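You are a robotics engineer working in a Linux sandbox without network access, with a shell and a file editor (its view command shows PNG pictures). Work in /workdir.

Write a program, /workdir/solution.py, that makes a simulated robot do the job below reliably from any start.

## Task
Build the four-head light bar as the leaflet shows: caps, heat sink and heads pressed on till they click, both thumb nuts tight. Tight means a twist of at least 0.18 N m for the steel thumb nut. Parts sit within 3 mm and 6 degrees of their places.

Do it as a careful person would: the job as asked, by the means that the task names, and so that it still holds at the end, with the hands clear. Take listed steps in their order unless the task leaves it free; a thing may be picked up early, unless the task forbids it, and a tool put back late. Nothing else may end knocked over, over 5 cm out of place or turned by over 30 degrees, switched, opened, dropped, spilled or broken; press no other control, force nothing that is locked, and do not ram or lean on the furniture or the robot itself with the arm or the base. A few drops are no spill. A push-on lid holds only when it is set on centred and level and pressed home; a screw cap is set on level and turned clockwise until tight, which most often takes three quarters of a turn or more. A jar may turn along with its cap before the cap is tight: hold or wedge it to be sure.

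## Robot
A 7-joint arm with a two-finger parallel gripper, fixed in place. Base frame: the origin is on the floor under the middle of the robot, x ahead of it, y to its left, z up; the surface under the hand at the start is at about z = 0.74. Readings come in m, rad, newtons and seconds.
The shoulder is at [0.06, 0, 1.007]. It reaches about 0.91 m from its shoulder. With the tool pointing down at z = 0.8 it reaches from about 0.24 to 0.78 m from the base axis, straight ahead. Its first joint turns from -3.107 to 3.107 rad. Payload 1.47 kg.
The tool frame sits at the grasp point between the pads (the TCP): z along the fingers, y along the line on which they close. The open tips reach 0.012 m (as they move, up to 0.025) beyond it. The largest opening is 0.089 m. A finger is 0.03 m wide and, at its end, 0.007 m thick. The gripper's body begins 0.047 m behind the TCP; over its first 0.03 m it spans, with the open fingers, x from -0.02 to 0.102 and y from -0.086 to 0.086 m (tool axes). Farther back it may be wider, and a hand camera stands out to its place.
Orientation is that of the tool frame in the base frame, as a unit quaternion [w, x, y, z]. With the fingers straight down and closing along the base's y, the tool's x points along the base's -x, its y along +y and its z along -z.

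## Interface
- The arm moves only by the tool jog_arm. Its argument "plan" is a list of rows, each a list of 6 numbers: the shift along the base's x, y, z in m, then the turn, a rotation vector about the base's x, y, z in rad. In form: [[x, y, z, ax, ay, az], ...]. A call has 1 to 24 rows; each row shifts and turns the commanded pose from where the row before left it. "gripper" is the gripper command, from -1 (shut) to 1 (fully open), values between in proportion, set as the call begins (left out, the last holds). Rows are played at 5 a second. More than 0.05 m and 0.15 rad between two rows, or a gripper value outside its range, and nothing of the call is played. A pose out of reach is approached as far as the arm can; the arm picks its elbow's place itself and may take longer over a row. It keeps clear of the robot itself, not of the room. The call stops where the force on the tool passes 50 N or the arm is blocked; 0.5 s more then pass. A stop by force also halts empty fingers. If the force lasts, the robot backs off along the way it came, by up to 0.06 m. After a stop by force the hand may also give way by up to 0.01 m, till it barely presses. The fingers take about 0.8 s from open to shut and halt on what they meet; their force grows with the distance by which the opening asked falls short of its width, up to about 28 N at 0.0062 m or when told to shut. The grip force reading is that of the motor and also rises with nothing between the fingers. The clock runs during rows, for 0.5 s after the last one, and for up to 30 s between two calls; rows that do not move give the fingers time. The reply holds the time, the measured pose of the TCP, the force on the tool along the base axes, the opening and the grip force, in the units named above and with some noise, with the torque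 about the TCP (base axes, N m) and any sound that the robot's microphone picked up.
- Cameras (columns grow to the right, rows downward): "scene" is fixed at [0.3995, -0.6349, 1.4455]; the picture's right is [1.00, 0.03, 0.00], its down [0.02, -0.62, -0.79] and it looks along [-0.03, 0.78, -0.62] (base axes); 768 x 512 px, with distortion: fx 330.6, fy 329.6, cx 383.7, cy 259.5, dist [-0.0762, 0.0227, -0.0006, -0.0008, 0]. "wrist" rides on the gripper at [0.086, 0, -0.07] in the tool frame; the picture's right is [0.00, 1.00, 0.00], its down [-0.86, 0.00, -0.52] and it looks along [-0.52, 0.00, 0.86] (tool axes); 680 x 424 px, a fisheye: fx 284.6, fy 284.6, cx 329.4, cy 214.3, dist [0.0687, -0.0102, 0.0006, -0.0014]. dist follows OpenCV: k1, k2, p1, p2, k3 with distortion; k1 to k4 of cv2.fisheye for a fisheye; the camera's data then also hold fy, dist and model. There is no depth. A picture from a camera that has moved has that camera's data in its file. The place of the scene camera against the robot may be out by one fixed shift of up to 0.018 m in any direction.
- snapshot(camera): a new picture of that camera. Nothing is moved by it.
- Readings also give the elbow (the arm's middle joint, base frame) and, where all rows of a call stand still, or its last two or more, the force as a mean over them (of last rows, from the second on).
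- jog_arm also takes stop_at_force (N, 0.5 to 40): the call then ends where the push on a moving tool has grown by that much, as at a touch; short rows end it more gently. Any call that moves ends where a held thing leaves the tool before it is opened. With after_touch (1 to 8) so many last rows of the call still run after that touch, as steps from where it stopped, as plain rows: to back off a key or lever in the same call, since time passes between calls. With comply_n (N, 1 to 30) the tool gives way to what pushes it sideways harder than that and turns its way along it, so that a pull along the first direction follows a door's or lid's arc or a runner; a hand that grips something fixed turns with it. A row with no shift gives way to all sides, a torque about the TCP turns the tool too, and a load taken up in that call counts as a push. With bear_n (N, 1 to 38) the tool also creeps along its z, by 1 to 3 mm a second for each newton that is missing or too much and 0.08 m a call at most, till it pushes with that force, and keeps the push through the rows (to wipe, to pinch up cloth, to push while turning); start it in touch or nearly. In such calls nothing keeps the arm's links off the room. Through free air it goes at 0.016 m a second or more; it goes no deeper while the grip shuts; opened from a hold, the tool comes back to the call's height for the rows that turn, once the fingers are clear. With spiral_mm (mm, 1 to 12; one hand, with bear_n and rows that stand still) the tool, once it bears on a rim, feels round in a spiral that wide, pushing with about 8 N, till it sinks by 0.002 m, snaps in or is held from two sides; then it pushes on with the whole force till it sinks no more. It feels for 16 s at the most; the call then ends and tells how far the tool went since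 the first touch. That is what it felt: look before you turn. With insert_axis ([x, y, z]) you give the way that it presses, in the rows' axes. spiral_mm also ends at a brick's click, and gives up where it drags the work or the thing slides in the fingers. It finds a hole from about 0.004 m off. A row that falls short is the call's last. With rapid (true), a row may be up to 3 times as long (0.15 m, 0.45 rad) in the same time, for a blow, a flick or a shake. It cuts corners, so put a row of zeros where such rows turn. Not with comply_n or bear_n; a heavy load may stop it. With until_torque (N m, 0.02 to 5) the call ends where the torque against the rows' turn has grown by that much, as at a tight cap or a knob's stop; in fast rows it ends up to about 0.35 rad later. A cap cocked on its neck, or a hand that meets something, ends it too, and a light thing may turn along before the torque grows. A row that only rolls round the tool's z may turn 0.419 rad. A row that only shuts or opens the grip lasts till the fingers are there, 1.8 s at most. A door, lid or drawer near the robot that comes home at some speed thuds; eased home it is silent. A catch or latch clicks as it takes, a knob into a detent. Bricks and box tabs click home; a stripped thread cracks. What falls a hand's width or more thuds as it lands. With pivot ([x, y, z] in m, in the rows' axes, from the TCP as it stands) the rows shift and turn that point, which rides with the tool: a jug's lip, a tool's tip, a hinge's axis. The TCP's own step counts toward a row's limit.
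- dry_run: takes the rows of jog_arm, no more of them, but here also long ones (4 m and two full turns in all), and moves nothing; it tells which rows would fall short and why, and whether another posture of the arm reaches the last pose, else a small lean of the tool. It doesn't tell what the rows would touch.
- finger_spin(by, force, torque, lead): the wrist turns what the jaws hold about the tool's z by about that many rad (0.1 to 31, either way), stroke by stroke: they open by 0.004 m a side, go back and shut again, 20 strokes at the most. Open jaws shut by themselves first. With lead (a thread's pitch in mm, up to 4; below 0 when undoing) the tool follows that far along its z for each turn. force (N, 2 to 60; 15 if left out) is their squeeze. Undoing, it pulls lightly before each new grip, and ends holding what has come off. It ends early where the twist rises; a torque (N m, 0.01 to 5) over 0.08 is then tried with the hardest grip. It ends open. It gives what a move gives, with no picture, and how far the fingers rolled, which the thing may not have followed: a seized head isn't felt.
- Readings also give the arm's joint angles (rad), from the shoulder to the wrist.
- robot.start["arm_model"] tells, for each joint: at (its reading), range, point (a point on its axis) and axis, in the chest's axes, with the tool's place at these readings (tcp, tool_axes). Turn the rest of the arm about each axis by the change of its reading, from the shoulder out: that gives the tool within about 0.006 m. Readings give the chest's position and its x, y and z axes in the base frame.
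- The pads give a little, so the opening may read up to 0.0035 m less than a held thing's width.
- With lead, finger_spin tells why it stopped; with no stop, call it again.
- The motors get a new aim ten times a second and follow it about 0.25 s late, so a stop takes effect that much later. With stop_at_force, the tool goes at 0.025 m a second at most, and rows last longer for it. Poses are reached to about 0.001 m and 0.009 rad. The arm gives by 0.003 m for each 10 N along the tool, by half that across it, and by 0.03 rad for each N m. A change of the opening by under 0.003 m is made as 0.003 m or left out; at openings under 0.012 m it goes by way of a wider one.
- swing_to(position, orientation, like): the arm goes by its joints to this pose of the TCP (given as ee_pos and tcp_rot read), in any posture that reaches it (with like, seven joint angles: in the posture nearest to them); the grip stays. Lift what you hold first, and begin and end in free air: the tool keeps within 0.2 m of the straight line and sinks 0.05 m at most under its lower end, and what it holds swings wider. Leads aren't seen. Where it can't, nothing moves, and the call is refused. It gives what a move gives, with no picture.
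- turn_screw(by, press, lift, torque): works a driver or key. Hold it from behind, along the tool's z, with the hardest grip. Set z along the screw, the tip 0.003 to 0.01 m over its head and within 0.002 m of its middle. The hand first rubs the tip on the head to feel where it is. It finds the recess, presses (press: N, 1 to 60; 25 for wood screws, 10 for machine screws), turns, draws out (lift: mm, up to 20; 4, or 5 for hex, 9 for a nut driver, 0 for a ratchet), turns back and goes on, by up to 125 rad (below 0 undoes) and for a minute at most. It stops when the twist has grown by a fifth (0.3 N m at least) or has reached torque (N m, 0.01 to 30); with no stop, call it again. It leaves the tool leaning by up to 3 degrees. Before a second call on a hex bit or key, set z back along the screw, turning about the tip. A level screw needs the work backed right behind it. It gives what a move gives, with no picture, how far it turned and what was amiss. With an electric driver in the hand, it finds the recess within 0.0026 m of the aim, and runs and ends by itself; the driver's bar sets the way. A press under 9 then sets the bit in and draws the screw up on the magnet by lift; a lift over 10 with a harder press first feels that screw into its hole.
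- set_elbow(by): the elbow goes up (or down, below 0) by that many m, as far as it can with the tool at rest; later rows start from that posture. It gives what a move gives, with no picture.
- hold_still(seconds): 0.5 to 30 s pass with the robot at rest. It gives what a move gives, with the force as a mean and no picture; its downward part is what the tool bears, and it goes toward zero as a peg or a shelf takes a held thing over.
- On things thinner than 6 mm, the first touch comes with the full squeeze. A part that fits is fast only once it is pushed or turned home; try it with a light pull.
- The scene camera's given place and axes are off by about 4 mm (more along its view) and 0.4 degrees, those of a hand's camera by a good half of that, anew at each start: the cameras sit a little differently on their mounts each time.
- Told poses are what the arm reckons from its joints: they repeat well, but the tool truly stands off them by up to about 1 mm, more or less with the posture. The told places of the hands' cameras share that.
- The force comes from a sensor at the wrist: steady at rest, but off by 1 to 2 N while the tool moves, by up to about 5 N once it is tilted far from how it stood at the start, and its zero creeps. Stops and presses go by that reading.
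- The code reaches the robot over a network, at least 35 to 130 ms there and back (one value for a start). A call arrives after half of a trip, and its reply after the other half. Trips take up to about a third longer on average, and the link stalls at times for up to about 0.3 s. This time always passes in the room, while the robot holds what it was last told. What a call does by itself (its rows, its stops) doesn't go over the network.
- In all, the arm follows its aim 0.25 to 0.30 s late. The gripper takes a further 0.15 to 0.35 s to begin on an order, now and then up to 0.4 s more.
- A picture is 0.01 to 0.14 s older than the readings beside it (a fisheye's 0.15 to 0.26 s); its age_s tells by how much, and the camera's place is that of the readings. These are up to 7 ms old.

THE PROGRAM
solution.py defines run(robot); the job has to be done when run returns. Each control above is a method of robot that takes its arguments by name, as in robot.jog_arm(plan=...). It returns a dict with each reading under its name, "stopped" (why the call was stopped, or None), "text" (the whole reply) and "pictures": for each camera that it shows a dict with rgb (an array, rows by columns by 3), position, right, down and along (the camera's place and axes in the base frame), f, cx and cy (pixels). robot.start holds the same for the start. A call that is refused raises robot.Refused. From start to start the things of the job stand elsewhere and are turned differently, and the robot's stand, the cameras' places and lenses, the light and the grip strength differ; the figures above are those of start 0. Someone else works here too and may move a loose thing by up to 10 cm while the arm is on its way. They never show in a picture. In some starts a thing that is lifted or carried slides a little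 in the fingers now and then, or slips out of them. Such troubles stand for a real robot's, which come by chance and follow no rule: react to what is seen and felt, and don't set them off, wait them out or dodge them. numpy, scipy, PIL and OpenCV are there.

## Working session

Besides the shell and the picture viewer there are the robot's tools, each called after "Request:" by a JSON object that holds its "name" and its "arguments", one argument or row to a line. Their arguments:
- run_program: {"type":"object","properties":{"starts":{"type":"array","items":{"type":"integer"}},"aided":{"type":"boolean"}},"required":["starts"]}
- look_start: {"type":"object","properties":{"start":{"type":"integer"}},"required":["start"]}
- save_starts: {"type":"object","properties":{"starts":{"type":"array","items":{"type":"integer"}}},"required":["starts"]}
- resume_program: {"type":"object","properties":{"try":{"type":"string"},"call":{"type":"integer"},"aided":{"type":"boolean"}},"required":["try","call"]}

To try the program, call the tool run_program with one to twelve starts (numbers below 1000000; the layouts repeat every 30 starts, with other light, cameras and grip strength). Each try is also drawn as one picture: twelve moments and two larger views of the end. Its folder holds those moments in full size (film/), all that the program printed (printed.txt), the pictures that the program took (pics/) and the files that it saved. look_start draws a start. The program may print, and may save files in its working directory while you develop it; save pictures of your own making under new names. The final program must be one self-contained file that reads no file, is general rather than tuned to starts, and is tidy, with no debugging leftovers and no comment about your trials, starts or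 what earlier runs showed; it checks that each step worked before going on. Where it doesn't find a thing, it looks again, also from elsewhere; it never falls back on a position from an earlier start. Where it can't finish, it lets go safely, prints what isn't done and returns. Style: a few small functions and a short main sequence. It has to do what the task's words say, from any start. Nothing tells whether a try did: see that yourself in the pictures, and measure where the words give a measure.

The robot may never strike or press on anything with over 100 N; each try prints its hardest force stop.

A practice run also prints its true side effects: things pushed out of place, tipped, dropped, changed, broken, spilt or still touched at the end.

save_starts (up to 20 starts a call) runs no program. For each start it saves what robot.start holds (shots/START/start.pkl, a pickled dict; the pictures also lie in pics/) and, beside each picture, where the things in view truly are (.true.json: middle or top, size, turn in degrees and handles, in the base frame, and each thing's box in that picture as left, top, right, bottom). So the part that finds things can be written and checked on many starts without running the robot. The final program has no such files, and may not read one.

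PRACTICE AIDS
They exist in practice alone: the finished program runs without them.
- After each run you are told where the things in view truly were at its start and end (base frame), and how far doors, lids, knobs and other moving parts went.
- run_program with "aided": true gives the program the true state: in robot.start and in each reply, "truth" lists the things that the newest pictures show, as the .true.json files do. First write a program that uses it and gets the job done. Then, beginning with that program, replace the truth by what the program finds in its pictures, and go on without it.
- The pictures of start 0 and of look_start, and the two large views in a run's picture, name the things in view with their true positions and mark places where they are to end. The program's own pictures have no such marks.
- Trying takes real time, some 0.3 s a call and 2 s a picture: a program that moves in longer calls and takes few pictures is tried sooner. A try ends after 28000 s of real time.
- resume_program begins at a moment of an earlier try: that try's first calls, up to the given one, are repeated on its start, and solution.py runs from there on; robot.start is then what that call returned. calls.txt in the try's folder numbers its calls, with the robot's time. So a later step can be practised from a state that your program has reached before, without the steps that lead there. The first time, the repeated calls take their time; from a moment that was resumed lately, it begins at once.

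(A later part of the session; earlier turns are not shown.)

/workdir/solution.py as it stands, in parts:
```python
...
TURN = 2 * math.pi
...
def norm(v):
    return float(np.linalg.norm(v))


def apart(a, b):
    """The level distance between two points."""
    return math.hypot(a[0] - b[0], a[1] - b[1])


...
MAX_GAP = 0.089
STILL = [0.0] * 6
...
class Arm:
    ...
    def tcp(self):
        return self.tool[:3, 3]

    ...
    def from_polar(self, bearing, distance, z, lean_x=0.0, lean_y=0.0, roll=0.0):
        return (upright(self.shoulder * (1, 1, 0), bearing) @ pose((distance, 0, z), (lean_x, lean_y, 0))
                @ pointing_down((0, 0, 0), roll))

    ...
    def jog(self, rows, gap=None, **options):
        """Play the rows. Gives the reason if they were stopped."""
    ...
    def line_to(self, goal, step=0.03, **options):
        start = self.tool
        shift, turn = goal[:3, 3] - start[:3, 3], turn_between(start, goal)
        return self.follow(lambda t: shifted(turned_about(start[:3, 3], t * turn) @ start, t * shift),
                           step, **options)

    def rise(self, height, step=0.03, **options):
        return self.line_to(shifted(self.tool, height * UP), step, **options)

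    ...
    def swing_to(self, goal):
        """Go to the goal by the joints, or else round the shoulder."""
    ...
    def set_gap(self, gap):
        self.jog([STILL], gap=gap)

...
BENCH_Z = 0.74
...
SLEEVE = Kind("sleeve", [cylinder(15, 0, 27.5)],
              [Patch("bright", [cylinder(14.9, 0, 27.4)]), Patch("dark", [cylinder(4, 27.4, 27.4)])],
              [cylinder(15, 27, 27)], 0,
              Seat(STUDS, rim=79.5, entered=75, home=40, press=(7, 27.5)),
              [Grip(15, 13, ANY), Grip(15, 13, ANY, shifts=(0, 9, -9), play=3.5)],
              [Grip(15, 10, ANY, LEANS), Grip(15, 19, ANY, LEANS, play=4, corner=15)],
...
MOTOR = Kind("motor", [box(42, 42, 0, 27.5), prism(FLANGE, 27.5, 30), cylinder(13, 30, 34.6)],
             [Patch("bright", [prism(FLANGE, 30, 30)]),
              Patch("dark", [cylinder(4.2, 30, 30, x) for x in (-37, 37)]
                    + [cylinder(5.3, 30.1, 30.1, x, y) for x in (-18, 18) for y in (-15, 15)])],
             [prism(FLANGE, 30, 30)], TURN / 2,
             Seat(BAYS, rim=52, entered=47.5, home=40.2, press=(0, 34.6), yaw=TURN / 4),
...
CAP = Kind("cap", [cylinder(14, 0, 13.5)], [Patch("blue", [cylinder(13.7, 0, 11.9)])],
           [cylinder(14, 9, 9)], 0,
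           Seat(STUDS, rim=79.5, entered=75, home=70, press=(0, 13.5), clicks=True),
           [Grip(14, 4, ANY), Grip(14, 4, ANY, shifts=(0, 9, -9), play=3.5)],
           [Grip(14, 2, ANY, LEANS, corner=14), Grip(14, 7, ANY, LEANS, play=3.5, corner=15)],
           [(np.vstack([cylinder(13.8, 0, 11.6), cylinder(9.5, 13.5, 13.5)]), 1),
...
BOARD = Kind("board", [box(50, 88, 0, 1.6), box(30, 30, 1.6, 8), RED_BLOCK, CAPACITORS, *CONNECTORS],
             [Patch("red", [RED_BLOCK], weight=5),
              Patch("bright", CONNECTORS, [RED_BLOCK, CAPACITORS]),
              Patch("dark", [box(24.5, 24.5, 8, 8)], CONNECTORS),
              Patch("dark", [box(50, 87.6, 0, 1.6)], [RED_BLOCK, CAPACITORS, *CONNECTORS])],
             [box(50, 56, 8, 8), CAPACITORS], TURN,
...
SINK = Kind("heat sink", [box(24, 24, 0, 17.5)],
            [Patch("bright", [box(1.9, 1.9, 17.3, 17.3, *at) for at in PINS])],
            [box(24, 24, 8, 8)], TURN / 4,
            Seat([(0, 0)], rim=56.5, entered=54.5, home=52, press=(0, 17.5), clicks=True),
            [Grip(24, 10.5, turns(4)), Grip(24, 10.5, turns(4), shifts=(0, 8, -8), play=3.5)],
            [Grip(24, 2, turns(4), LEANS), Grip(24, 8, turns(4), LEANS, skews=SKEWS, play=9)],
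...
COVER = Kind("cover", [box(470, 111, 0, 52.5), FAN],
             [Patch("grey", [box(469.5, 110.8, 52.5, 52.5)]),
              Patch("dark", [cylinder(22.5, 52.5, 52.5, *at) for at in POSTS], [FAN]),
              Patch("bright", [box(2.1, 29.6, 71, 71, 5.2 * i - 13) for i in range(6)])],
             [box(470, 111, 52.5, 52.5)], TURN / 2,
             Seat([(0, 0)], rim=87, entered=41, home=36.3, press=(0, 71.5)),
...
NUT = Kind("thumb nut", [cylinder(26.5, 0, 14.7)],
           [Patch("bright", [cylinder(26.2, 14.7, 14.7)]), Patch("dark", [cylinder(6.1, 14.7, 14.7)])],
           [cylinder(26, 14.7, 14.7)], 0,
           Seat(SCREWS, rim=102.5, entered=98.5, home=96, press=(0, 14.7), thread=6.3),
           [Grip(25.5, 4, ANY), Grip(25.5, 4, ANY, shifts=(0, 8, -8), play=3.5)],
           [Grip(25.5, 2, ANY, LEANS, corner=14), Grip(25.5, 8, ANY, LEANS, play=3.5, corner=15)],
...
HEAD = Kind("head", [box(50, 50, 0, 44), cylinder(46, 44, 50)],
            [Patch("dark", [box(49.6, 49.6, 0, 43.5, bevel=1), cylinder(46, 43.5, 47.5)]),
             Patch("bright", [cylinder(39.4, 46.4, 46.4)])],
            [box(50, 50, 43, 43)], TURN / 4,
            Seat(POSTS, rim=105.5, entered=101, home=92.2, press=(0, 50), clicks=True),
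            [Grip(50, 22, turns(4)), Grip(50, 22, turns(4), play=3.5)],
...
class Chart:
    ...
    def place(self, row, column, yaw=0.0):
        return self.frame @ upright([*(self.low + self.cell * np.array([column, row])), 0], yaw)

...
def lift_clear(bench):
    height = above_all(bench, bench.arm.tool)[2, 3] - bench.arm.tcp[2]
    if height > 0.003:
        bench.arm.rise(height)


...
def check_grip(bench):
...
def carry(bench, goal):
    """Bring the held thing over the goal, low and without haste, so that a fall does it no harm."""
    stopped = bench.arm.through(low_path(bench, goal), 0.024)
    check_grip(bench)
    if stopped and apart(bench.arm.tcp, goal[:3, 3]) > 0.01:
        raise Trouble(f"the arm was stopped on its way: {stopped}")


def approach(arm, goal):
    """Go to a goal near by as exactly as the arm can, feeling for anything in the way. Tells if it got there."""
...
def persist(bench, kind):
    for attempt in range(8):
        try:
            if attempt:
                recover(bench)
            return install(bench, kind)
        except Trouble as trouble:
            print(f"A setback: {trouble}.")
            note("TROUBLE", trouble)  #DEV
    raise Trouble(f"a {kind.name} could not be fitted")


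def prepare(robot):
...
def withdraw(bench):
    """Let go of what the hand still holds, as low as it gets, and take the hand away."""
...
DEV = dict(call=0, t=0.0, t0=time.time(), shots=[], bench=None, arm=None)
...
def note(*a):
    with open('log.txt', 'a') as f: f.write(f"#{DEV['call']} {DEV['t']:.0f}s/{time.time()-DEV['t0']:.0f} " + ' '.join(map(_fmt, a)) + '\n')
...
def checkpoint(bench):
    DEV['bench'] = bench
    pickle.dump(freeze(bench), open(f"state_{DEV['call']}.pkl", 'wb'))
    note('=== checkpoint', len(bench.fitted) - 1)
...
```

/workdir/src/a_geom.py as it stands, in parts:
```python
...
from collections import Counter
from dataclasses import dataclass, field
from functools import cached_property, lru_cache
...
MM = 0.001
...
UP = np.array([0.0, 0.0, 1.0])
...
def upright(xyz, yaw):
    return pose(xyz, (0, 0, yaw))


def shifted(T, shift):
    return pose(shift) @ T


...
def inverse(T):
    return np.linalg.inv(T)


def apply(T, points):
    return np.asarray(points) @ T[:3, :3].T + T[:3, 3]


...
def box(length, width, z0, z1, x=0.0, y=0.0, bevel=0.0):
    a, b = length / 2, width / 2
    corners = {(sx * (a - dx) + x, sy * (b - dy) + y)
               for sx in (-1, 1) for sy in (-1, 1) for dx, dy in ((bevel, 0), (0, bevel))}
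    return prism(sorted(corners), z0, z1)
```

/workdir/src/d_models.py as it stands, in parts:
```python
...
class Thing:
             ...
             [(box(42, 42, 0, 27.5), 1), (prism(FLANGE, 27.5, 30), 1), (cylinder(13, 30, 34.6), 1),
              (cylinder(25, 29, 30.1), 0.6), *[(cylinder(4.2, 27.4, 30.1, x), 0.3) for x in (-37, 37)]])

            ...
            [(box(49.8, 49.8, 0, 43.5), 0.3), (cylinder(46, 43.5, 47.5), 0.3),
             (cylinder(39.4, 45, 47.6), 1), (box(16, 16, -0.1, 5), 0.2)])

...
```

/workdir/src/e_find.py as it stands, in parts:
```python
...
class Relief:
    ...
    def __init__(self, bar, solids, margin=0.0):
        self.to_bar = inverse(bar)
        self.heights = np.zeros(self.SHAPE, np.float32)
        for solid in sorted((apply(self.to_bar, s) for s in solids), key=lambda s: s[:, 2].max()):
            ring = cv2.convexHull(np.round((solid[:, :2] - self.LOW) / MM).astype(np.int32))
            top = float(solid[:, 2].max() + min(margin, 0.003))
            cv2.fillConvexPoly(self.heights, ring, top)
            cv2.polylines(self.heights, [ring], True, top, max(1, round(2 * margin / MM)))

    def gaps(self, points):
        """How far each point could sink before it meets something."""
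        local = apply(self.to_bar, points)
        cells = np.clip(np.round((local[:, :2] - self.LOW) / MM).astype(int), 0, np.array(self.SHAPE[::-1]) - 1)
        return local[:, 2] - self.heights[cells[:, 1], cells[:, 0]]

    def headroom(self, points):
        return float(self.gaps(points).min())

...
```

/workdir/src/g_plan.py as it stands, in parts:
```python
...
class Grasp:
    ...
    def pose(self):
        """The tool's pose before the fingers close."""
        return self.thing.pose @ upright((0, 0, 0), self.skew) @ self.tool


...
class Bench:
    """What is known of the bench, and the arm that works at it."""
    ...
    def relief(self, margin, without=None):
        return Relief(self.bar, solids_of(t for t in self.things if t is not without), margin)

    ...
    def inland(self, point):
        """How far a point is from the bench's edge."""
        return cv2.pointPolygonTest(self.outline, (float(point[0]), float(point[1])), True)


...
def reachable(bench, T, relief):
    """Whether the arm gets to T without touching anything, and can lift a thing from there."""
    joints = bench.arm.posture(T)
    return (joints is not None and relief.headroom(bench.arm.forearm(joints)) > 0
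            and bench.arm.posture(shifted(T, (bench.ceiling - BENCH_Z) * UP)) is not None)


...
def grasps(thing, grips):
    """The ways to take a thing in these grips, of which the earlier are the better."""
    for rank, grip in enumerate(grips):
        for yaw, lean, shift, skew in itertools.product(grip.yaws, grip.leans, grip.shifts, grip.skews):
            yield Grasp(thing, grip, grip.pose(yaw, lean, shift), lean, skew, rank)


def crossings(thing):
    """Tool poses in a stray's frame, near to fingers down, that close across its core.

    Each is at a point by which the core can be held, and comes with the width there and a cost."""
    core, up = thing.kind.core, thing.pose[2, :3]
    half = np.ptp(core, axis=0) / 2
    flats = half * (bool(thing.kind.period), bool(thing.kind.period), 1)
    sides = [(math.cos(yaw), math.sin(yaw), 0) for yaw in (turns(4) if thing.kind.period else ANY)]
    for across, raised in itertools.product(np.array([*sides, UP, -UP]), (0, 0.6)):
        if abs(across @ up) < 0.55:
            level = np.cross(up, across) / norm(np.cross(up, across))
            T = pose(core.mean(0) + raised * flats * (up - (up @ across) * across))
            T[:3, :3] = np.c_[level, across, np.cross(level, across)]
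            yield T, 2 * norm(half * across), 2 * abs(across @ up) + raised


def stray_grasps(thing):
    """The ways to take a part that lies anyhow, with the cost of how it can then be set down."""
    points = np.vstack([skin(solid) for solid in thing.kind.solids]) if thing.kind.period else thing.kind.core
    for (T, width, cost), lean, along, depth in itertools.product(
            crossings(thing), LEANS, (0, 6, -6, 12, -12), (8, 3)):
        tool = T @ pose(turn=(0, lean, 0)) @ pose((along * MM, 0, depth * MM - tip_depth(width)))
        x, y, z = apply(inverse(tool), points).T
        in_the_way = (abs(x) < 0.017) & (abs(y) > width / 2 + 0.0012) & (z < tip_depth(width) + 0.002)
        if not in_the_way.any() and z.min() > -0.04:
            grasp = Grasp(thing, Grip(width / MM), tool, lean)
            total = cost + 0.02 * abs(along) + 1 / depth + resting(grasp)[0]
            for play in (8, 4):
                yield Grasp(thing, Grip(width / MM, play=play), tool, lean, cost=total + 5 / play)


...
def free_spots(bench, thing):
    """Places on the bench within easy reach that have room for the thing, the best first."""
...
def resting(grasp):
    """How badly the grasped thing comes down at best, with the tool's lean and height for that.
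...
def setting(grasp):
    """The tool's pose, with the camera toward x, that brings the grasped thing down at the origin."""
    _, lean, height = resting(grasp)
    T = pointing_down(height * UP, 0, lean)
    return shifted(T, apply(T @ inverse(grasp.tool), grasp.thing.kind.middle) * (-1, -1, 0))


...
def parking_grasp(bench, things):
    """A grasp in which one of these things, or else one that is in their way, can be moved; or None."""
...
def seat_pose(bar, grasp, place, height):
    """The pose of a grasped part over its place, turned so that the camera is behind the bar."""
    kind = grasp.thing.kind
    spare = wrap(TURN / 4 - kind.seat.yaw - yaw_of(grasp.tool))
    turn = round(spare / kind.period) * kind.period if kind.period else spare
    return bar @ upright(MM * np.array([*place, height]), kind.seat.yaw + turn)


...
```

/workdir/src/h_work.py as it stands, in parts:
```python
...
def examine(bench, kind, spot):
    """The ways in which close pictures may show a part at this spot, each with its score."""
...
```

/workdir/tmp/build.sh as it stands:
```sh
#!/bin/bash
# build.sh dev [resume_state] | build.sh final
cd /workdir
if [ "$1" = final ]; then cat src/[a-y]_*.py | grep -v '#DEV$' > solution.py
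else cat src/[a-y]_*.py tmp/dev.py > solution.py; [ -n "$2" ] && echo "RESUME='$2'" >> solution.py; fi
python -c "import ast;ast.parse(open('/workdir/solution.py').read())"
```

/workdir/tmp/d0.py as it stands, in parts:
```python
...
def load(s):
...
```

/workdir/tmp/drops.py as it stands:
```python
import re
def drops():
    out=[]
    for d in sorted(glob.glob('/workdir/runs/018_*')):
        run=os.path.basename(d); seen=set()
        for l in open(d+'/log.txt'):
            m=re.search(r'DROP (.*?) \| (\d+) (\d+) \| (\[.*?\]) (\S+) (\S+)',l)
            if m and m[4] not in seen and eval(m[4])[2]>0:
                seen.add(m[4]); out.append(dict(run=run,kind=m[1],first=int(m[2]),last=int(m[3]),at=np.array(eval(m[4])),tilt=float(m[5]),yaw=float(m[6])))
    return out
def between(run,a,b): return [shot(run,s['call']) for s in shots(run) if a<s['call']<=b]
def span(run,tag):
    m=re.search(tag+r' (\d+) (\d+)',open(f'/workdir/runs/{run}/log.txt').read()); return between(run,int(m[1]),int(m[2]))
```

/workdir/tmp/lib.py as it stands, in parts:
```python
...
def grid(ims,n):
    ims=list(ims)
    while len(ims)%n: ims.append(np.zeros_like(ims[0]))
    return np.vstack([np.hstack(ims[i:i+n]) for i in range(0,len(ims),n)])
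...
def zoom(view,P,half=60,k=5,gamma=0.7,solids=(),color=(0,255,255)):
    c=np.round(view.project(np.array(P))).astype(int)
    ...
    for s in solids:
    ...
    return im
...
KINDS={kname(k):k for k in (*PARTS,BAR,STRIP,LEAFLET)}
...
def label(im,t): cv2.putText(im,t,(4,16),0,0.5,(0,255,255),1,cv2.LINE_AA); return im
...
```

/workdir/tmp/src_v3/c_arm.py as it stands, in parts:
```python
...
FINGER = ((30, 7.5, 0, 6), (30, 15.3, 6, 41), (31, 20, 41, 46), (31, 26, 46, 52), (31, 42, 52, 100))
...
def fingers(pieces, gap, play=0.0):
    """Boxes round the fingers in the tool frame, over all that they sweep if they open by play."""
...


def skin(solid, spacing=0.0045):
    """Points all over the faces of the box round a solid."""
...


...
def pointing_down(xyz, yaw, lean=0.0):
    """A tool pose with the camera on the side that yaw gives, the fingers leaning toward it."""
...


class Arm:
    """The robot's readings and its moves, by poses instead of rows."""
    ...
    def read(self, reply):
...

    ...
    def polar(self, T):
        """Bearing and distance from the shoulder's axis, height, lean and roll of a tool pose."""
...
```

```bash
cd /workdir; python - <<'E'
def sub(path, pairs):
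    s=open(path).read()
    for a,b in pairs:
        assert s.count(a)==1,(path,a,s.count(a))
        s=s.replace(a,b)
    open(path,'w').write(s)
sub('src/g_plan.py',[('''    """The tool's pose, with the camera toward x, that brings the grasped thing down at the origin."""
    _, lean, height = resting(grasp)
    T = pointing_down(height * UP, 0, lean)
    return shifted(T, apply(T @ inverse(grasp.tool), grasp.thing.kind.middle) * (-1, -1, 0))
''','''    """The tool's pose that brings the grasped thing down at the origin.

    The camera is toward x, unless the thing comes to lie: then the thing's top is."""
    _, lean, height = resting(grasp)
    T = pointing_down(height * UP, 0, lean)
    rest = T @ inverse(grasp.tool)
    turn = -math.atan2(rest[1, 2], rest[0, 2]) if rest[2, 2] < 0.7 else 0
    return upright((0, 0, 0), turn) @ shifted(T, apply(rest, grasp.thing.kind.middle) * (-1, -1, 0))
''')])
E
export OMP_NUM_THREADS=1 OPENBLAS_NUM_THREADS=1; timeout 560 python tmp/s14.py "sleeve,thumb nut,head,board"
```

```text
127 board     [0, -18, 50]      t 171/   0 e18.5 0.39 0.40       * 10s NO GRASP 3s
128 board     [-454, -152, 6]   t   0/   0 e 1.1 0.85 0.90 0.90    13s
130 board     [-12, -21, 57]    t  15/  15 e 1.0 0.58 0.40       * 11s w50 p8 lean 0.00 side  -0 roll-0.6 c 1.8 -> L 0.15 tilt   7 drop 0.0 roll-0.0 1s
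133 board     [17, -10, 53]     t   0/   1 e 1.6 0.61 0.40       * 11s NO GRASP 2s
125 head      [127, 16, 122]    t  25/  24 e 1.6 0.79 0.40       *  9s w50 p8 lean 0.00 side   0 roll-1.5 c 1.1 -> L-0.35 tilt   4 drop-0.0 roll-1.6 2s
125 head      [180, -16, 123]   t  27/  26 e 1.0 0.63 0.40       * 10s w50 p8 lean 0.00 side  -1 roll-1.6 c 1.2 -> L-0.40 tilt   3 drop-0.0 roll-0.0 1s
125 head      [124, 15, 121]    t  21/  20 e 0.7 0.77 0.40       *  9s w50 p8 lean 0.00 side  -1 roll 1.5 c 1.1 -> L 0.30 tilt   3 drop-0.0 roll-0.0 1s
128 head      [107, -167, 25]   t   0/   0 e 1.3 0.97 1.02         10s
130 head      [653, 132, 25]    t  90/  93 e 2.2 0.70            *  7s w50 p8 lean-0.30 side  -0 roll-2.3 c 2.4 -> L 1.25 tilt   4 drop 0.0 roll 1.0 1s
131 head      [25, 169, 25]     t 180/ 179 e 0.9 0.75            *  7s w50 p8 lean-0.30 side  -0 roll-1.7 c 5.1 -> L 1.20 tilt  93 drop-0.0 roll-0.0 1s
123 sleeve    [-154, 39, 47]    t  90/  90 e 2.0 0.88            *  9s NO GRASP 18s
123 sleeve    [87, 29, 54]      t   0/   1 e 1.4 0.83 0.40       * 10s w15 p8 lean 0.00 side   0 roll-1.4 c 1.0 -> L 0.00 tilt   1 drop 0.0 roll-0.0 6s
123 sleeve    [-101, -24, 47]   t  90/  90 e 1.4 0.78 0.40       *  9s NO GRASP 17s
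126 sleeve    [-78, -47, 47]    t  90/  90 e 0.4 0.90 0.40       *  7s w28 p8 lean 0.00 side  -0 roll 0.2 c 4.1 -> L 0.00 tilt  90 drop-0.0 roll-1.6 4s
126 sleeve    [-123, 48, 54]    t   0/   0 e 0.6 0.90 0.40       * 10s w15 p8 lean 0.00 side   0 roll-0.0 c 1.0 -> L 0.00 tilt   0 drop-0.0 roll-0.0 4s
126 sleeve    [114, -43, 54]    t   0/   1 e 0.6 0.89 0.40       *  8s w15 p8 lean 0.00 side   0 roll-1.4 c 1.5 -> L 0.00 tilt   1 drop-0.0 roll-1.6 6s
129 sleeve    [92, 26, 54]      t   0/   2 e 1.0 0.86 0.40       *  7s w15 p8 lean 0.00 side   2 roll-1.0 c 1.4 -> L 0.00 tilt   1 drop 0.0 roll-0.0 7s
129 sleeve    [-83, -9, 47]     t  90/  90 e 1.3 0.83            *  8s NO GRASP 19s
129 sleeve    [118, 44, 54]     t   0/   0 e 0.8 0.87 0.40       *  8s w15 p8 lean 0.00 side   0 roll-1.3 c 1.5 -> L 0.00 tilt   0 drop 0.0 roll-0.0 8s
132 sleeve    [127, -21, 53]    t   0/   1 e 1.0 0.64 0.40       *  7s w15 p8 lean 0.00 side   1 roll-0.3 c 1.0 -> L 0.00 tilt   0 drop-0.0 roll-0.0 4s
132 sleeve    [-82, 5, 46]      t  90/  87 e 1.6 0.61 0.40       *  6s NO GRASP 11s
123 thumb nut [603, -148, 12]   t  90/  90 e 1.1 0.43            *  7s w26 p8 lean 0.00 side  13 roll-3.0 c 2.7 -> L 1.30 tilt  15 drop 0.0 roll 0.5 2s
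123 thumb nut [354, 287, 12]    t  90/  90 e 1.2 0.41            *  7s w15 p8 lean 0.60 side   0 roll 0.2 c 5.0 -> L 0.60 tilt  90 drop 0.0 roll-1.6 7s
125 thumb nut [-221, -3, 99]    t  29/  26 e 0.9 0.87 0.40       *  6s w26 p8 lean 0.00 side  -0 roll 1.2 c 1.3 -> L 0.30 tilt   9 drop 0.0 roll 0.0 3s
125 thumb nut [204, -29, 97]    t   0/   2 e 0.7 0.92 0.40       *  6s w27 p8 lean 0.00 side   0 roll 0.1 c 1.0 -> L 0.00 tilt   2 drop-0.0 roll-0.0 3s
126 thumb nut [-547, -56, 12]   t  90/  90 e 1.3 0.43            *  6s w27 p8 lean 0.30 side  -6 roll-1.0 c 3.3 -> L 1.30 tilt  33 drop-0.0 roll 0.5 2s
126 thumb nut [429, 176, 7]     t   0/   0 e 0.9 0.95 1.00          6s
128 thumb nut [161, -24, 98]    t 180/ 178 e 2.1 1.03            *  6s w27 p8 lean 0.00 side   1 roll-2.6 c 5.2 -> L 1.30 tilt 104 drop 0.0 roll 1.0 4s
128 thumb nut [-192, -6, 98]    t   0/   3 e 1.9 0.96 0.40       *  6s w26 p8 lean 0.00 side  -1 roll 0.6 c 1.2 -> L 0.00 tilt   2 drop-0.0 roll-0.0 4s
129 thumb nut [480, 128, 13]    t  90/  88 e 1.1 0.40            *  6s w15 p8 lean 0.00 side   2 roll-1.4 c 4.2 -> L 0.00 tilt  90 drop 0.0 roll 1.6 2s
131 thumb nut [-204, 39, 98]    t 180/ 176 e 1.3 1.04            *  6s w27 p8 lean 0.15 side  -1 roll-0.2 c 5.8 -> L 1.30 tilt 117 drop 0.0 roll-0.5 7s
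131 thumb nut [225, 24, 98]     t   0/   5 e 1.2 0.98 0.40       *  6s w26 p8 lean 0.00 side   1 roll-0.3 c 1.0 -> L 0.00 tilt   5 drop-0.0 roll-0.0 3s
132 thumb nut [441, -55, 11]    t  90/  89 e 1.4 0.40            *  6s w26 p8 lean 0.00 side  16 roll-3.1 c 2.8 -> L 1.30 tilt  15 drop 0.0 roll 0.5 2s
132 thumb nut [-493, -42, 6]    t   0/   0 e 1.5 0.99 1.04          6s
134 thumb nut [335, 85, 6]      t   0/   0 e 1.4 0.92 0.97          7s
134 thumb nut [197, -18, 97]    t   0/   7 e 0.7 0.91 0.40       *  7s w26 p8 lean 0.00 side  -1 roll 0.3 c 1.3 -> L 0.05 tilt   4 drop 0.0 roll-0.0 3s
```

```bash
cd /workdir; python - <<'E'
def sub(path, pairs):
    s=open(path).read()
    for a,b in pairs:
        assert s.count(a)==1,(path,a,s.count(a))
        s=s.replace(a,b)
    open(path,'w').write(s)
sub('src/e_find.py',[("+ min(margin, 0.003))","+ min(margin / 4, 0.003))")])
sub('src/g_plan.py',[("(0, 6, -6, 12, -12), (8, 3))","(0, 6, -6, 12, -12), (8, 4, 2))"),("+ 1 / depth +","+ 2 / depth +")])
E
cat > tmp/s15.py <<'E'
exec(open('/workdir/tmp/s14.py').read().split('def one')[0])
cases=[(123,'sleeve',-154),(123,'sleeve',-101),(129,'sleeve',-83),(132,'sleeve',-82),(126,'sleeve',-78),(133,'cap',172),(132,'motor',83),(133,'board',17),(129,'motor',-63)]
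def one(d):
    global pictures_of
    vs=between(d['run'],d['first'],d['last']); v=vs[0]; k=KINDS[d['kind']]
    start=pickle.load(open(f"/workdir/runs/{d['run']}/start.pkl",'rb'))
    bench=Bench(Arm(types.SimpleNamespace(start=start)),v.fitted,v.loose,outline=v.s['state']['outline'])
    P=apply(v.bar,d['at']*MM); pictures_of=lambda *a: vs
    sc,th=max(examine(bench,k,P+(0.005,-0.004,0)),key=lambda o:o[0]); bench.loose.append(th)
    pickle.dump(th.pose,open(f"/workdir/tmp/case_{d['run'][-3:]}_{int(d['at'][0])}.pkl",'wb'))
    t=time.time(); g=parking_grasp(bench,[th])
    line=f"{d['run'][-3:]} {d['kind']} {d['at']} found {(apply(inverse(bench.bar),th.middle)/MM).round(1)} "
    if g and g.thing is th: line+=f" w{g.grip.width:.0f} p{g.grip.play} lean{g.lean:5.2f} side{math.degrees(math.asin(g.pose[2,1])):4.0f} c{g.cost:4.1f} rest {np.round(resting(g),2)}"
    else: line+='NONE'
    sol=th.solids+([apply(g.pose,s) for s in fingers(FINGER[:2],g.grip.width*MM,g.grip.play*MM)] if g and g.thing is th else [])
    return line+f' {time.time()-t:.0f}s',cv2.resize(label(zoom(v,P,half=70,k=3,solids=sol),f"{d['run'][-3:]} {d['kind']}"),(400,400))
D=[d for c in cases for d in drops() if d['run'].endswith(str(c[0])) and d['kind']==c[1] and int(d['at'][0])==c[2]]
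with Pool(2) as p: out=p.map(one,D)
for l,_ in out: print(l)
cv2.imwrite('tmp/l.png',grid([o[1] for o in out],3))
E
export OMP_NUM_THREADS=1 OPENBLAS_NUM_THREADS=1; timeout 560 python tmp/s15.py
```

```text
123 sleeve [-154.   39.   47.] found [-153.5   40.9   47.4]  w15 p8 lean 0.45 side -12 c 7.2 rest [3.   0.45 0.03] 22s
123 sleeve [-101.  -24.   47.] found [-100.7  -22.7   46.4]  w28 p8 lean 0.80 side   0 c 6.8 rest [3.   0.8  0.03] 16s
129 sleeve [-83.  -9.  47.] found [-82.   -8.5  46.4]  w15 p8 lean 0.15 side   3 c 6.3 rest [3.   0.15 0.03] 16s
132 sleeve [-82.   5.  46.] found [-83.3   4.5  46.7] NONE 26s
126 sleeve [-78. -47.  47.] found [-78.2 -47.3  47.1]  w28 p8 lean 0.00 side  -0 c 4.3 rest [3.   0.   0.03] 5s
133 cap [172.  29.  46.] found [173.   30.1  46.5] NONE 20s
132 motor [83. 12. 61.] found [82.7 14.9 61.1] NONE 2s
133 board [ 17. -10.  53.] found [17.5 -8.9 54. ] NONE 4s
129 motor [-63. -87.  25.] found [-62.3 -86.9  24.3] NONE 3s
```

View /workdir/tmp/l.png

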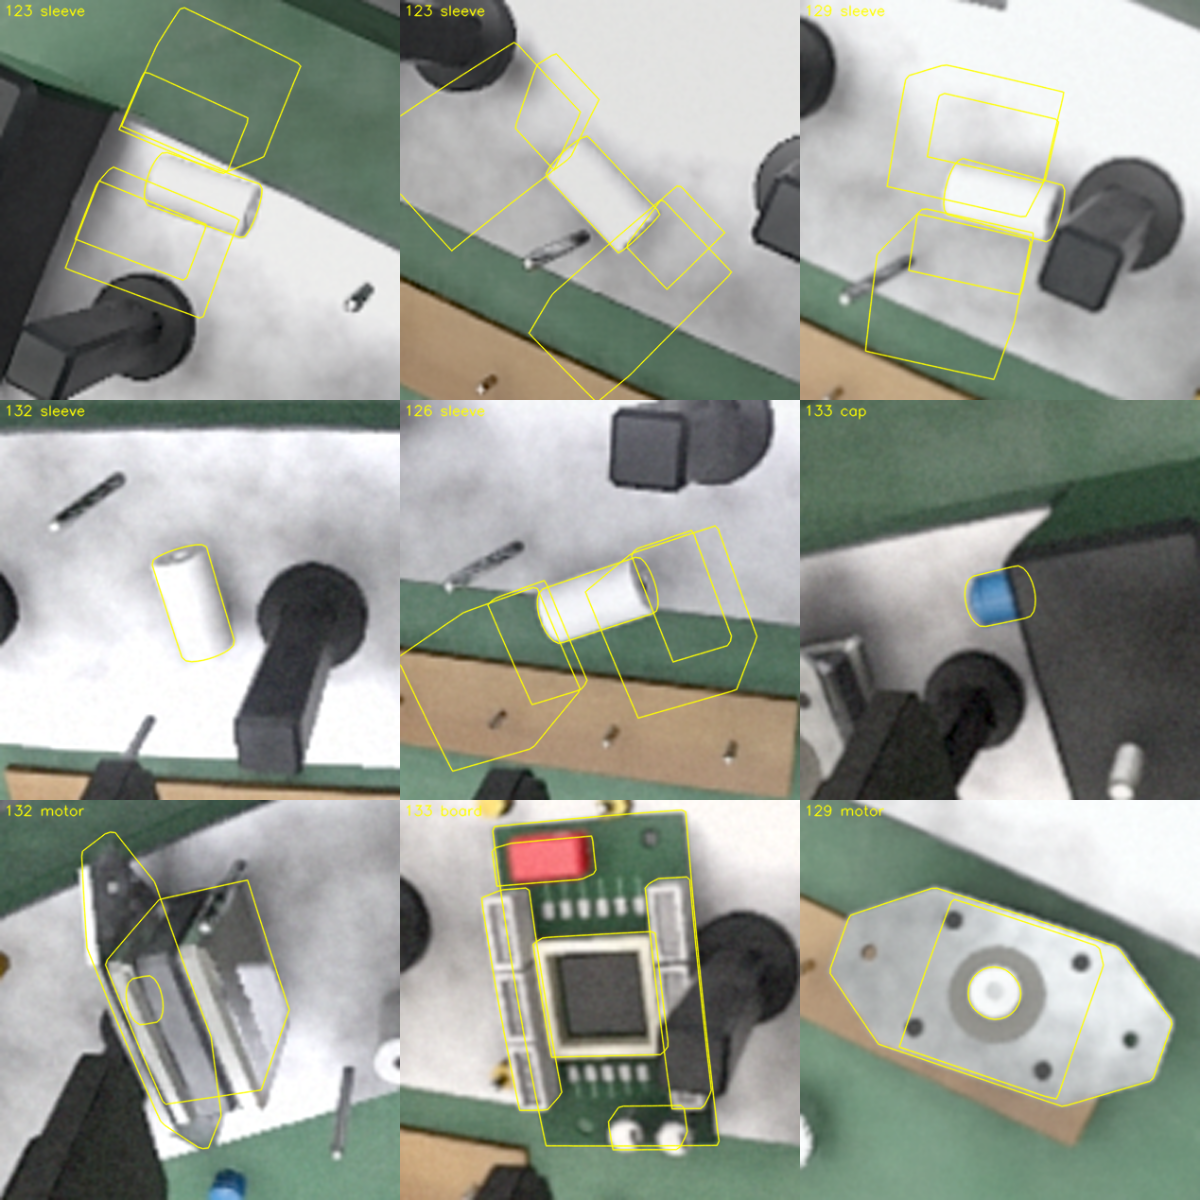

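```bash
cd /workdir; python - <<'E'
def sub(path, pairs):
    s=open(path).read()
    for a,b in pairs:
        assert s.count(a)==1,(path,a,s.count(a))
        s=s.replace(a,b)
    open(path,'w').write(s)
sub('src/d_models.py',[("0.3) for x in (-37, 37)]])","0.3) for x in (-37, 37)]],\n             core=box(42, 44, 0, 34.6))"),
("(box(16, 16, -0.1, 5), 0.2)])","(box(16, 16, -0.1, 5), 0.2)],\n            core=box(50, 50, 0, 50))")])
sub('src/g_plan.py',[("""    points = np.vstack([skin(solid) for solid in thing.kind.solids]) if thing.kind.period else thing.kind.core
""","""    kind = thing.kind
    if thing.pose[2, 2] > 0.8:
        yield from (replace(grasp, cost=grasp.cost + 2) for grasp in grasps(thing, kind.grips + kind.other_grips))
    points = np.vstack([skin(solid) for solid in kind.solids]) if kind.period else kind.core
""")])
sub('src/a_geom.py',[("import dataclass, field","import dataclass, field, replace")])
E
cat > tmp/s16.py <<'E'
exec(open('/workdir/tmp/s14.py').read().split('def one')[0])
cases=[(123,'sleeve',-154),(123,'sleeve',-101),(129,'sleeve',-83),(132,'sleeve',-82),(133,'cap',172),(132,'motor',83),(133,'board',17),(129,'motor',-63)]
def one(d):
    vs=between(d['run'],d['first'],d['last']); v=vs[0]; k=KINDS[d['kind']]
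    start=pickle.load(open(f"/workdir/runs/{d['run']}/start.pkl",'rb'))
    bench=Bench(Arm(types.SimpleNamespace(start=start)),v.fitted,v.loose,outline=v.s['state']['outline'])
    th=Thing(k,pickle.load(open(f"/workdir/tmp/case_{d['run'][-3:]}_{int(d['at'][0])}.pkl",'rb')),True); bench.loose.append(th)
    opts=list(stray_grasps(th)); R=bench.relief(0.0025,without=th); R0=bench.relief(0,without=th)
    out=[f"{d['run'][-3:]} {d['kind']} n={len(opts)} axis {(inverse(bench.bar)@th.pose)[:3,2].round(2)}"]
    rows=[]
    for g in opts:
        if abs(g.lean)>0.31 or g.grip.play>4.5: continue
        P=apply(g.pose,g.grip.points); gaps=R.gaps(P); i=gaps.argmin()
        rows.append((gaps[i],R0.headroom(P),g,g.grip.points[i],apply(inverse(bench.bar),P[i])))
    rows.sort(key=lambda r:-r[0])
    for h,h0,g,p,q in rows[:4]:
        out.append(f"   head {h/MM:.1f}/{h0/MM:.1f} w{g.grip.width:.0f} lean {g.lean} c{g.cost:.1f} tool pt {(p/MM).round()} bar {(q/MM).round()} reach {reachable(bench,g.pose,R)} roll {bench.arm.polar(g.pose)[5]:.1f}")
    g=parking_grasp(bench,[th])
    out.append('   => '+(f"w{g.grip.width:.0f} p{g.grip.play} lean{g.lean:5.2f} side{math.degrees(math.asin(g.pose[2,1])):4.0f} c{g.cost:4.1f}" if g and g.thing is th else 'NONE'))
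    return '\n'.join(out)
D=[d for c in cases for d in drops() if d['run'].endswith(str(c[0])) and d['kind']==c[1] and int(d['at'][0])==c[2]]
with Pool(2) as p:
    for l in p.imap(one,D): print(l,flush=True)
E
export OMP_NUM_THREADS=1 OPENBLAS_NUM_THREADS=1; timeout 560 python tmp/s16.py
```

```text
123 sleeve n=8640 axis [-0.99 -0.13  0.01]
   head 1.7/3.2 w15 lean -0.3 c6.5 tool pt [ 15. -11.  25.] bar [-153.   52.   42.] reach True roll -2.0
   head 1.7/3.2 w15 lean 0.3 c6.5 tool pt [-15.  11.  25.] bar [-153.   52.   42.] reach True roll 1.1
   head 1.7/3.2 w15 lean -0.3 c5.9 tool pt [ 15. -11.  25.] bar [-153.   52.   42.] reach True roll -2.0
   head 1.7/3.2 w15 lean 0.3 c5.9 tool pt [-15.  11.  25.] bar [-153.   52.   42.] reach True roll 1.1
   => w15 p8 lean 0.45 side -12 c 7.2
123 sleeve n=8640 axis [ 0.92 -0.39  0.01]
   head -9.1/-8.5 w28 lean 0 c5.5 tool pt [ 16. -60. -27.] bar [-155.    4.   96.] reach True roll -1.0
   head -9.1/-8.5 w28 lean 0 c6.1 tool pt [ 16. -60. -27.] bar [-155.    4.   96.] reach True roll -1.0
   head -9.1/-8.5 w28 lean 0 c5.5 tool pt [-16.  60. -27.] bar [-155.    4.   96.] reach True roll 2.2
   head -9.1/-8.5 w28 lean 0 c6.1 tool pt [-16.  60. -27.] bar [-155.    4.   96.] reach True roll 2.2
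   => w28 p8 lean 0.80 side   0 c 6.8
129 sleeve n=8640 axis [0.99 0.14 0.01]
   head 1.6/2.3 w15 lean 0.15 c6.1 tool pt [-15. -19.  25.] bar [-71. -26.  42.] reach True roll 1.2
   head 1.6/2.3 w15 lean -0.15 c5.4 tool pt [15. 19. 25.] bar [-71. -26.  42.] reach True roll -2.0
   head 1.6/2.3 w15 lean 0.15 c5.5 tool pt [-15. -19.  25.] bar [-71. -26.  42.] reach True roll 1.2
   head 1.6/2.3 w15 lean -0.15 c4.8 tool pt [15. 19. 25.] bar [-71. -26.  42.] reach True roll -2.0
   => w15 p8 lean 0.15 side   3 c 6.3
132 sleeve n=8640 axis [ 0.22 -0.97  0.06]
   head -26.8/-16.5 w28 lean -0.3 c5.6 tool pt [ -2. -33.  19.] bar [-103.   34.   53.] reach True roll -1.6
   head -26.8/-16.5 w28 lean -0.3 c6.2 tool pt [ -2. -33.  19.] bar [-103.   34.   53.] reach True roll -1.6
   head -26.8/-16.5 w28 lean 0.3 c5.6 tool pt [ 2. 33. 19.] bar [-103.   34.   53.] reach True roll 1.6
   head -26.8/-16.5 w28 lean 0.3 c6.2 tool pt [ 2. 33. 19.] bar [-103.   34.   53.] reach True roll 1.6
   => NONE
133 cap n=8640 axis [-0.99 -0.08 -0.14]
   head -5.9/-5.2 w14 lean -0.15 c7.2 tool pt [ 15. -18.  25.] bar [176.  45.  35.] reach True roll -1.6
   head -5.9/-5.2 w14 lean 0.15 c6.9 tool pt [-15.  18.  25.] bar [176.  45.  35.] reach True roll 1.6
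   head -5.9/-5.3 w14 lean -0.15 c6.6 tool pt [ 15. -18.  25.] bar [176.  45.  35.] reach True roll -1.6
   head -5.9/-5.3 w14 lean 0.15 c6.3 tool pt [-15.  18.  25.] bar [176.  45.  35.] reach True roll 1.6
   => NONE
132 motor n=1664 axis [-0.99  0.16 -0.01]
   head -3.8/-3.2 w35 lean -0.15 c6.1 tool pt [-11. -17.  24.] bar [103.  35.  76.] reach False roll -3.1
   head -3.8/-3.2 w35 lean 0.15 c6.1 tool pt [11. 17. 24.] bar [103.  35.  76.] reach True roll 0.0
   head -4.3/-2.4 w42 lean -0.3 c4.2 tool pt [-2. 25. 24.] bar [101.  38.  75.] reach True roll 1.6
   head -4.3/-2.4 w42 lean 0.3 c6.2 tool pt [  2. -25.  24.] bar [101.  38.  75.] reach True roll -1.5
   => NONE
133 board n=1585 axis [-0.01  0.    1.  ]
   head 9.9/10.6 w80 lean 0.15 c5.0 tool pt [-15.  52.  16.] bar [17. 44. 51.] reach True roll 1.5
   head 9.8/10.4 w80 lean 0.3 c5.0 tool pt [-15. -52.  16.] bar [ 6. 42. 50.] reach True roll -1.7
   head 9.7/10.3 w80 lean 0.15 c5.0 tool pt [-15. -52.  16.] bar [-0. 41. 50.] reach True roll -1.7
   head 8.5/9.1 w80 lean 0 c5.0 tool pt [ 31. -12. -47.] bar [ 45.   8. 114.] reach True roll -1.7
   => w80 p4.5 lean 0.00 side  -0 c 5.1
129 motor n=1856 axis [-0.07  0.37  0.93]
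   head -21.7/-18.4 w44 lean 0 c3.8 tool pt [-15.  34.  23.] bar [-63. -53.  19.] reach True roll 1.1
   head -22.6/-20.6 w44 lean -0.15 c3.6 tool pt [ 6. 34. 23.] bar [-72. -54.  18.] reach True roll 1.1
   head -22.8/-21.4 w44 lean -0.15 c3.7 tool pt [ 2. 34. 23.] bar [-74. -54.  18.] reach True roll 1.1
   head -22.9/-21.1 w44 lean -0.3 c3.7 tool pt [11. 34. 23.] bar [-70. -54.  18.] reach True roll 1.2
   => w13 p5 lean 0.00 side  -1 c 5.3
```

```bash
cd /workdir; python - <<'E'
def cut(path,a,b,new):
    s=open(path).read(); i=s.index(a); j=s.index(b,i) if b else len(s)
    open(path,'w').write(s[:i]+new+s[j:])
cut('src/g_plan.py','    for across, raised in','def stray_grasps','''    for across in np.array([*sides, UP, -UP]):
        if abs(across @ up) < 0.55:
            level = np.cross(up, across) / norm(np.cross(up, across))
            axes = np.c_[level, across, np.cross(level, across)]
            offsets = np.array([(0, 0, 0), (0.6, 0, 0), (-0.6, 0, 0), (0, 0, -0.6)]) @ axes.T * flats
            for offset in np.unique(np.round(offsets / 0.003), axis=0) * 0.003:
                T = pose(core.mean(0) + offset)
                T[:3, :3] = axes
                yield T, 2 * norm(half * across), 2 * abs(across @ up) + norm(offset / half)


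''')
E
cat > tmp/exp_rec.py <<'E'

# ================================================================ recovery practice
MODE = [None]
def tip_on_bench(bench, rng, lean):
    arm = bench.arm
    spots = [p for p in free_spots(bench, bench.held.thing) if apart(p, arm.shoulder) > 0.52 and bench.inland(p) > 0.09 and abs(apply(inverse(bench.bar), p)[0]) > 0.36]
    spot = spots[0]
    bearing = arm.polar(pose(spot))[0] + rng.uniform(-0.3, 0.3)
    lift_clear(bench); arm.rise(0.05)
    high = max(arm.tcp[2], BENCH_Z + 0.2)
    arm.swing_to(pointing_down((*spot[:2], high), bearing, 0.3))
    arm.line_to(pointing_down((*spot[:2], high), bearing, lean))
    arm.line_to(pointing_down((*spot[:2], BENCH_Z + 0.03 + 0.045 * lean), bearing, lean), stop_at_force=8)
    arm.set_gap(MAX_GAP); arm.jog([STILL] * 3)
    arm.line_to(pointing_down((*spot[:2], high + 0.03), bearing, lean))
    arm.line_to(pointing_down((*spot[:2], high), bearing, 0.3))
    arm.line_to(arm.from_polar(bearing / 2, 0.5, high))
_insert = insert
def insert(bench, place):
    mode, MODE[0] = MODE[0], None
    if not mode: return _insert(bench, place)
    arm, kind, rng = bench.arm, bench.held.thing.kind, DEV['rng']
    note('DROP', kind.name, mode)
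    wide = min(MAX_GAP, (bench.held.grip.width + 10) * MM)
    if mode == 'tip':
        tip_on_bench(bench, rng, 1.4)
    elif mode == 'seat':
        goal = seat_pose(bench.bar, bench.held, place, kind.seat.rim + 20) @ bench.held.tool
        carry(bench, goal); approach(arm, shifted(goal, -rng.uniform(0.005, 0.018) * UP))
        arm.set_gap(wide); arm.rise(0.04)
    else:
        at = np.array(place, float) + (rng.uniform(-30, 30), rng.uniform(-28, 28) if place[1] == 0 else -np.sign(place[1]) * rng.uniform(-12, 20))
        carry(bench, seat_pose(bench.bar, bench.held, at, kind.seat.rim + 20) @ bench.held.tool)
        a = rng.uniform(0, TURN)
        arm.jog([[0.008 * math.cos(a), 0.008 * math.sin(a), 0, 0, 0, 0]] * 3, gap=wide); arm.rise(0.04)
    arm.set_gap(0)
    check_grip(bench)
def _run(robot):
    n = int(os.getcwd().split('start')[-1].split('/')[0]) if 'start' in os.getcwd() else int(abs(robot.start['ee_pos'][0]) * 1e4)
    rng = DEV['rng'] = np.random.default_rng(n); note('seed', n, os.getcwd())
    bench = prepare(robot); checkpoint(bench)
    pick = lambda *m: m[rng.integers(len(m))]
    jobs = [[(SLEEVE, 'bar'), (SLEEVE, 'tip'), (SLEEVE, pick('seat', 'bar')), (MOTOR, pick('bar', 'tip'))],
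            [(MOTOR, None), (MOTOR, None), (CAP, 'bar'), (CAP, pick('seat', 'tip')), (BOARD, pick('bar', 'seat')), (SINK, pick('bar', 'seat', 'tip'))],
            [(COVER, pick('bar', 'seat')), (NUT, pick('bar', 'seat', 'tip')), (HEAD, 'bar'), (HEAD, pick('seat', 'tip'))]][n % 3]
    for kind, mode in jobs:
        MODE[0] = mode
        try: persist(bench, kind)
        except Trouble as t: note('GAVE UP', t); break
        checkpoint(bench)
    withdraw(bench)
E
export OMP_NUM_THREADS=1 OPENBLAS_NUM_THREADS=1; timeout 500 python tmp/s16.py | grep -v "^   head"; grep -h seed runs/018_*/log.txt | head -3; bash tmp/build.sh dev; sed -i 's/for attempt in range(8):/for attempt in range(5):/' solution.py; cat tmp/exp_rec.py >> solution.py; python -c "import solution"
```

```text
123 sleeve n=11520 axis [-0.99 -0.13  0.01]
   => w15 p8 lean 0.00 side   3 c 6.4
123 sleeve n=11520 axis [ 0.92 -0.39  0.01]
   => w15 p8 lean 0.00 side   2 c 6.1
129 sleeve n=11520 axis [0.99 0.14 0.01]
   => w15 p8 lean-0.15 side   3 c 6.3
132 sleeve n=11520 axis [ 0.22 -0.97  0.06]
   => NONE
133 cap n=11520 axis [-0.99 -0.08 -0.14]
   => NONE
132 motor n=3336 axis [-0.99  0.16 -0.01]
   => NONE
133 board n=3025 axis [-0.01  0.    1.  ]
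   => w50 p8 lean 0.00 side   1 c 2.0
129 motor n=3322 axis [-0.07  0.37  0.93]
   => w42 p8 lean 0.60 side   1 c 5.0
#0 0s/0 seed 123 /workdir/runs/018_start123
#0 0s/0 seed 124 /workdir/runs/018_start124
#0 0s/0 seed 125 /workdir/runs/018_start125
```

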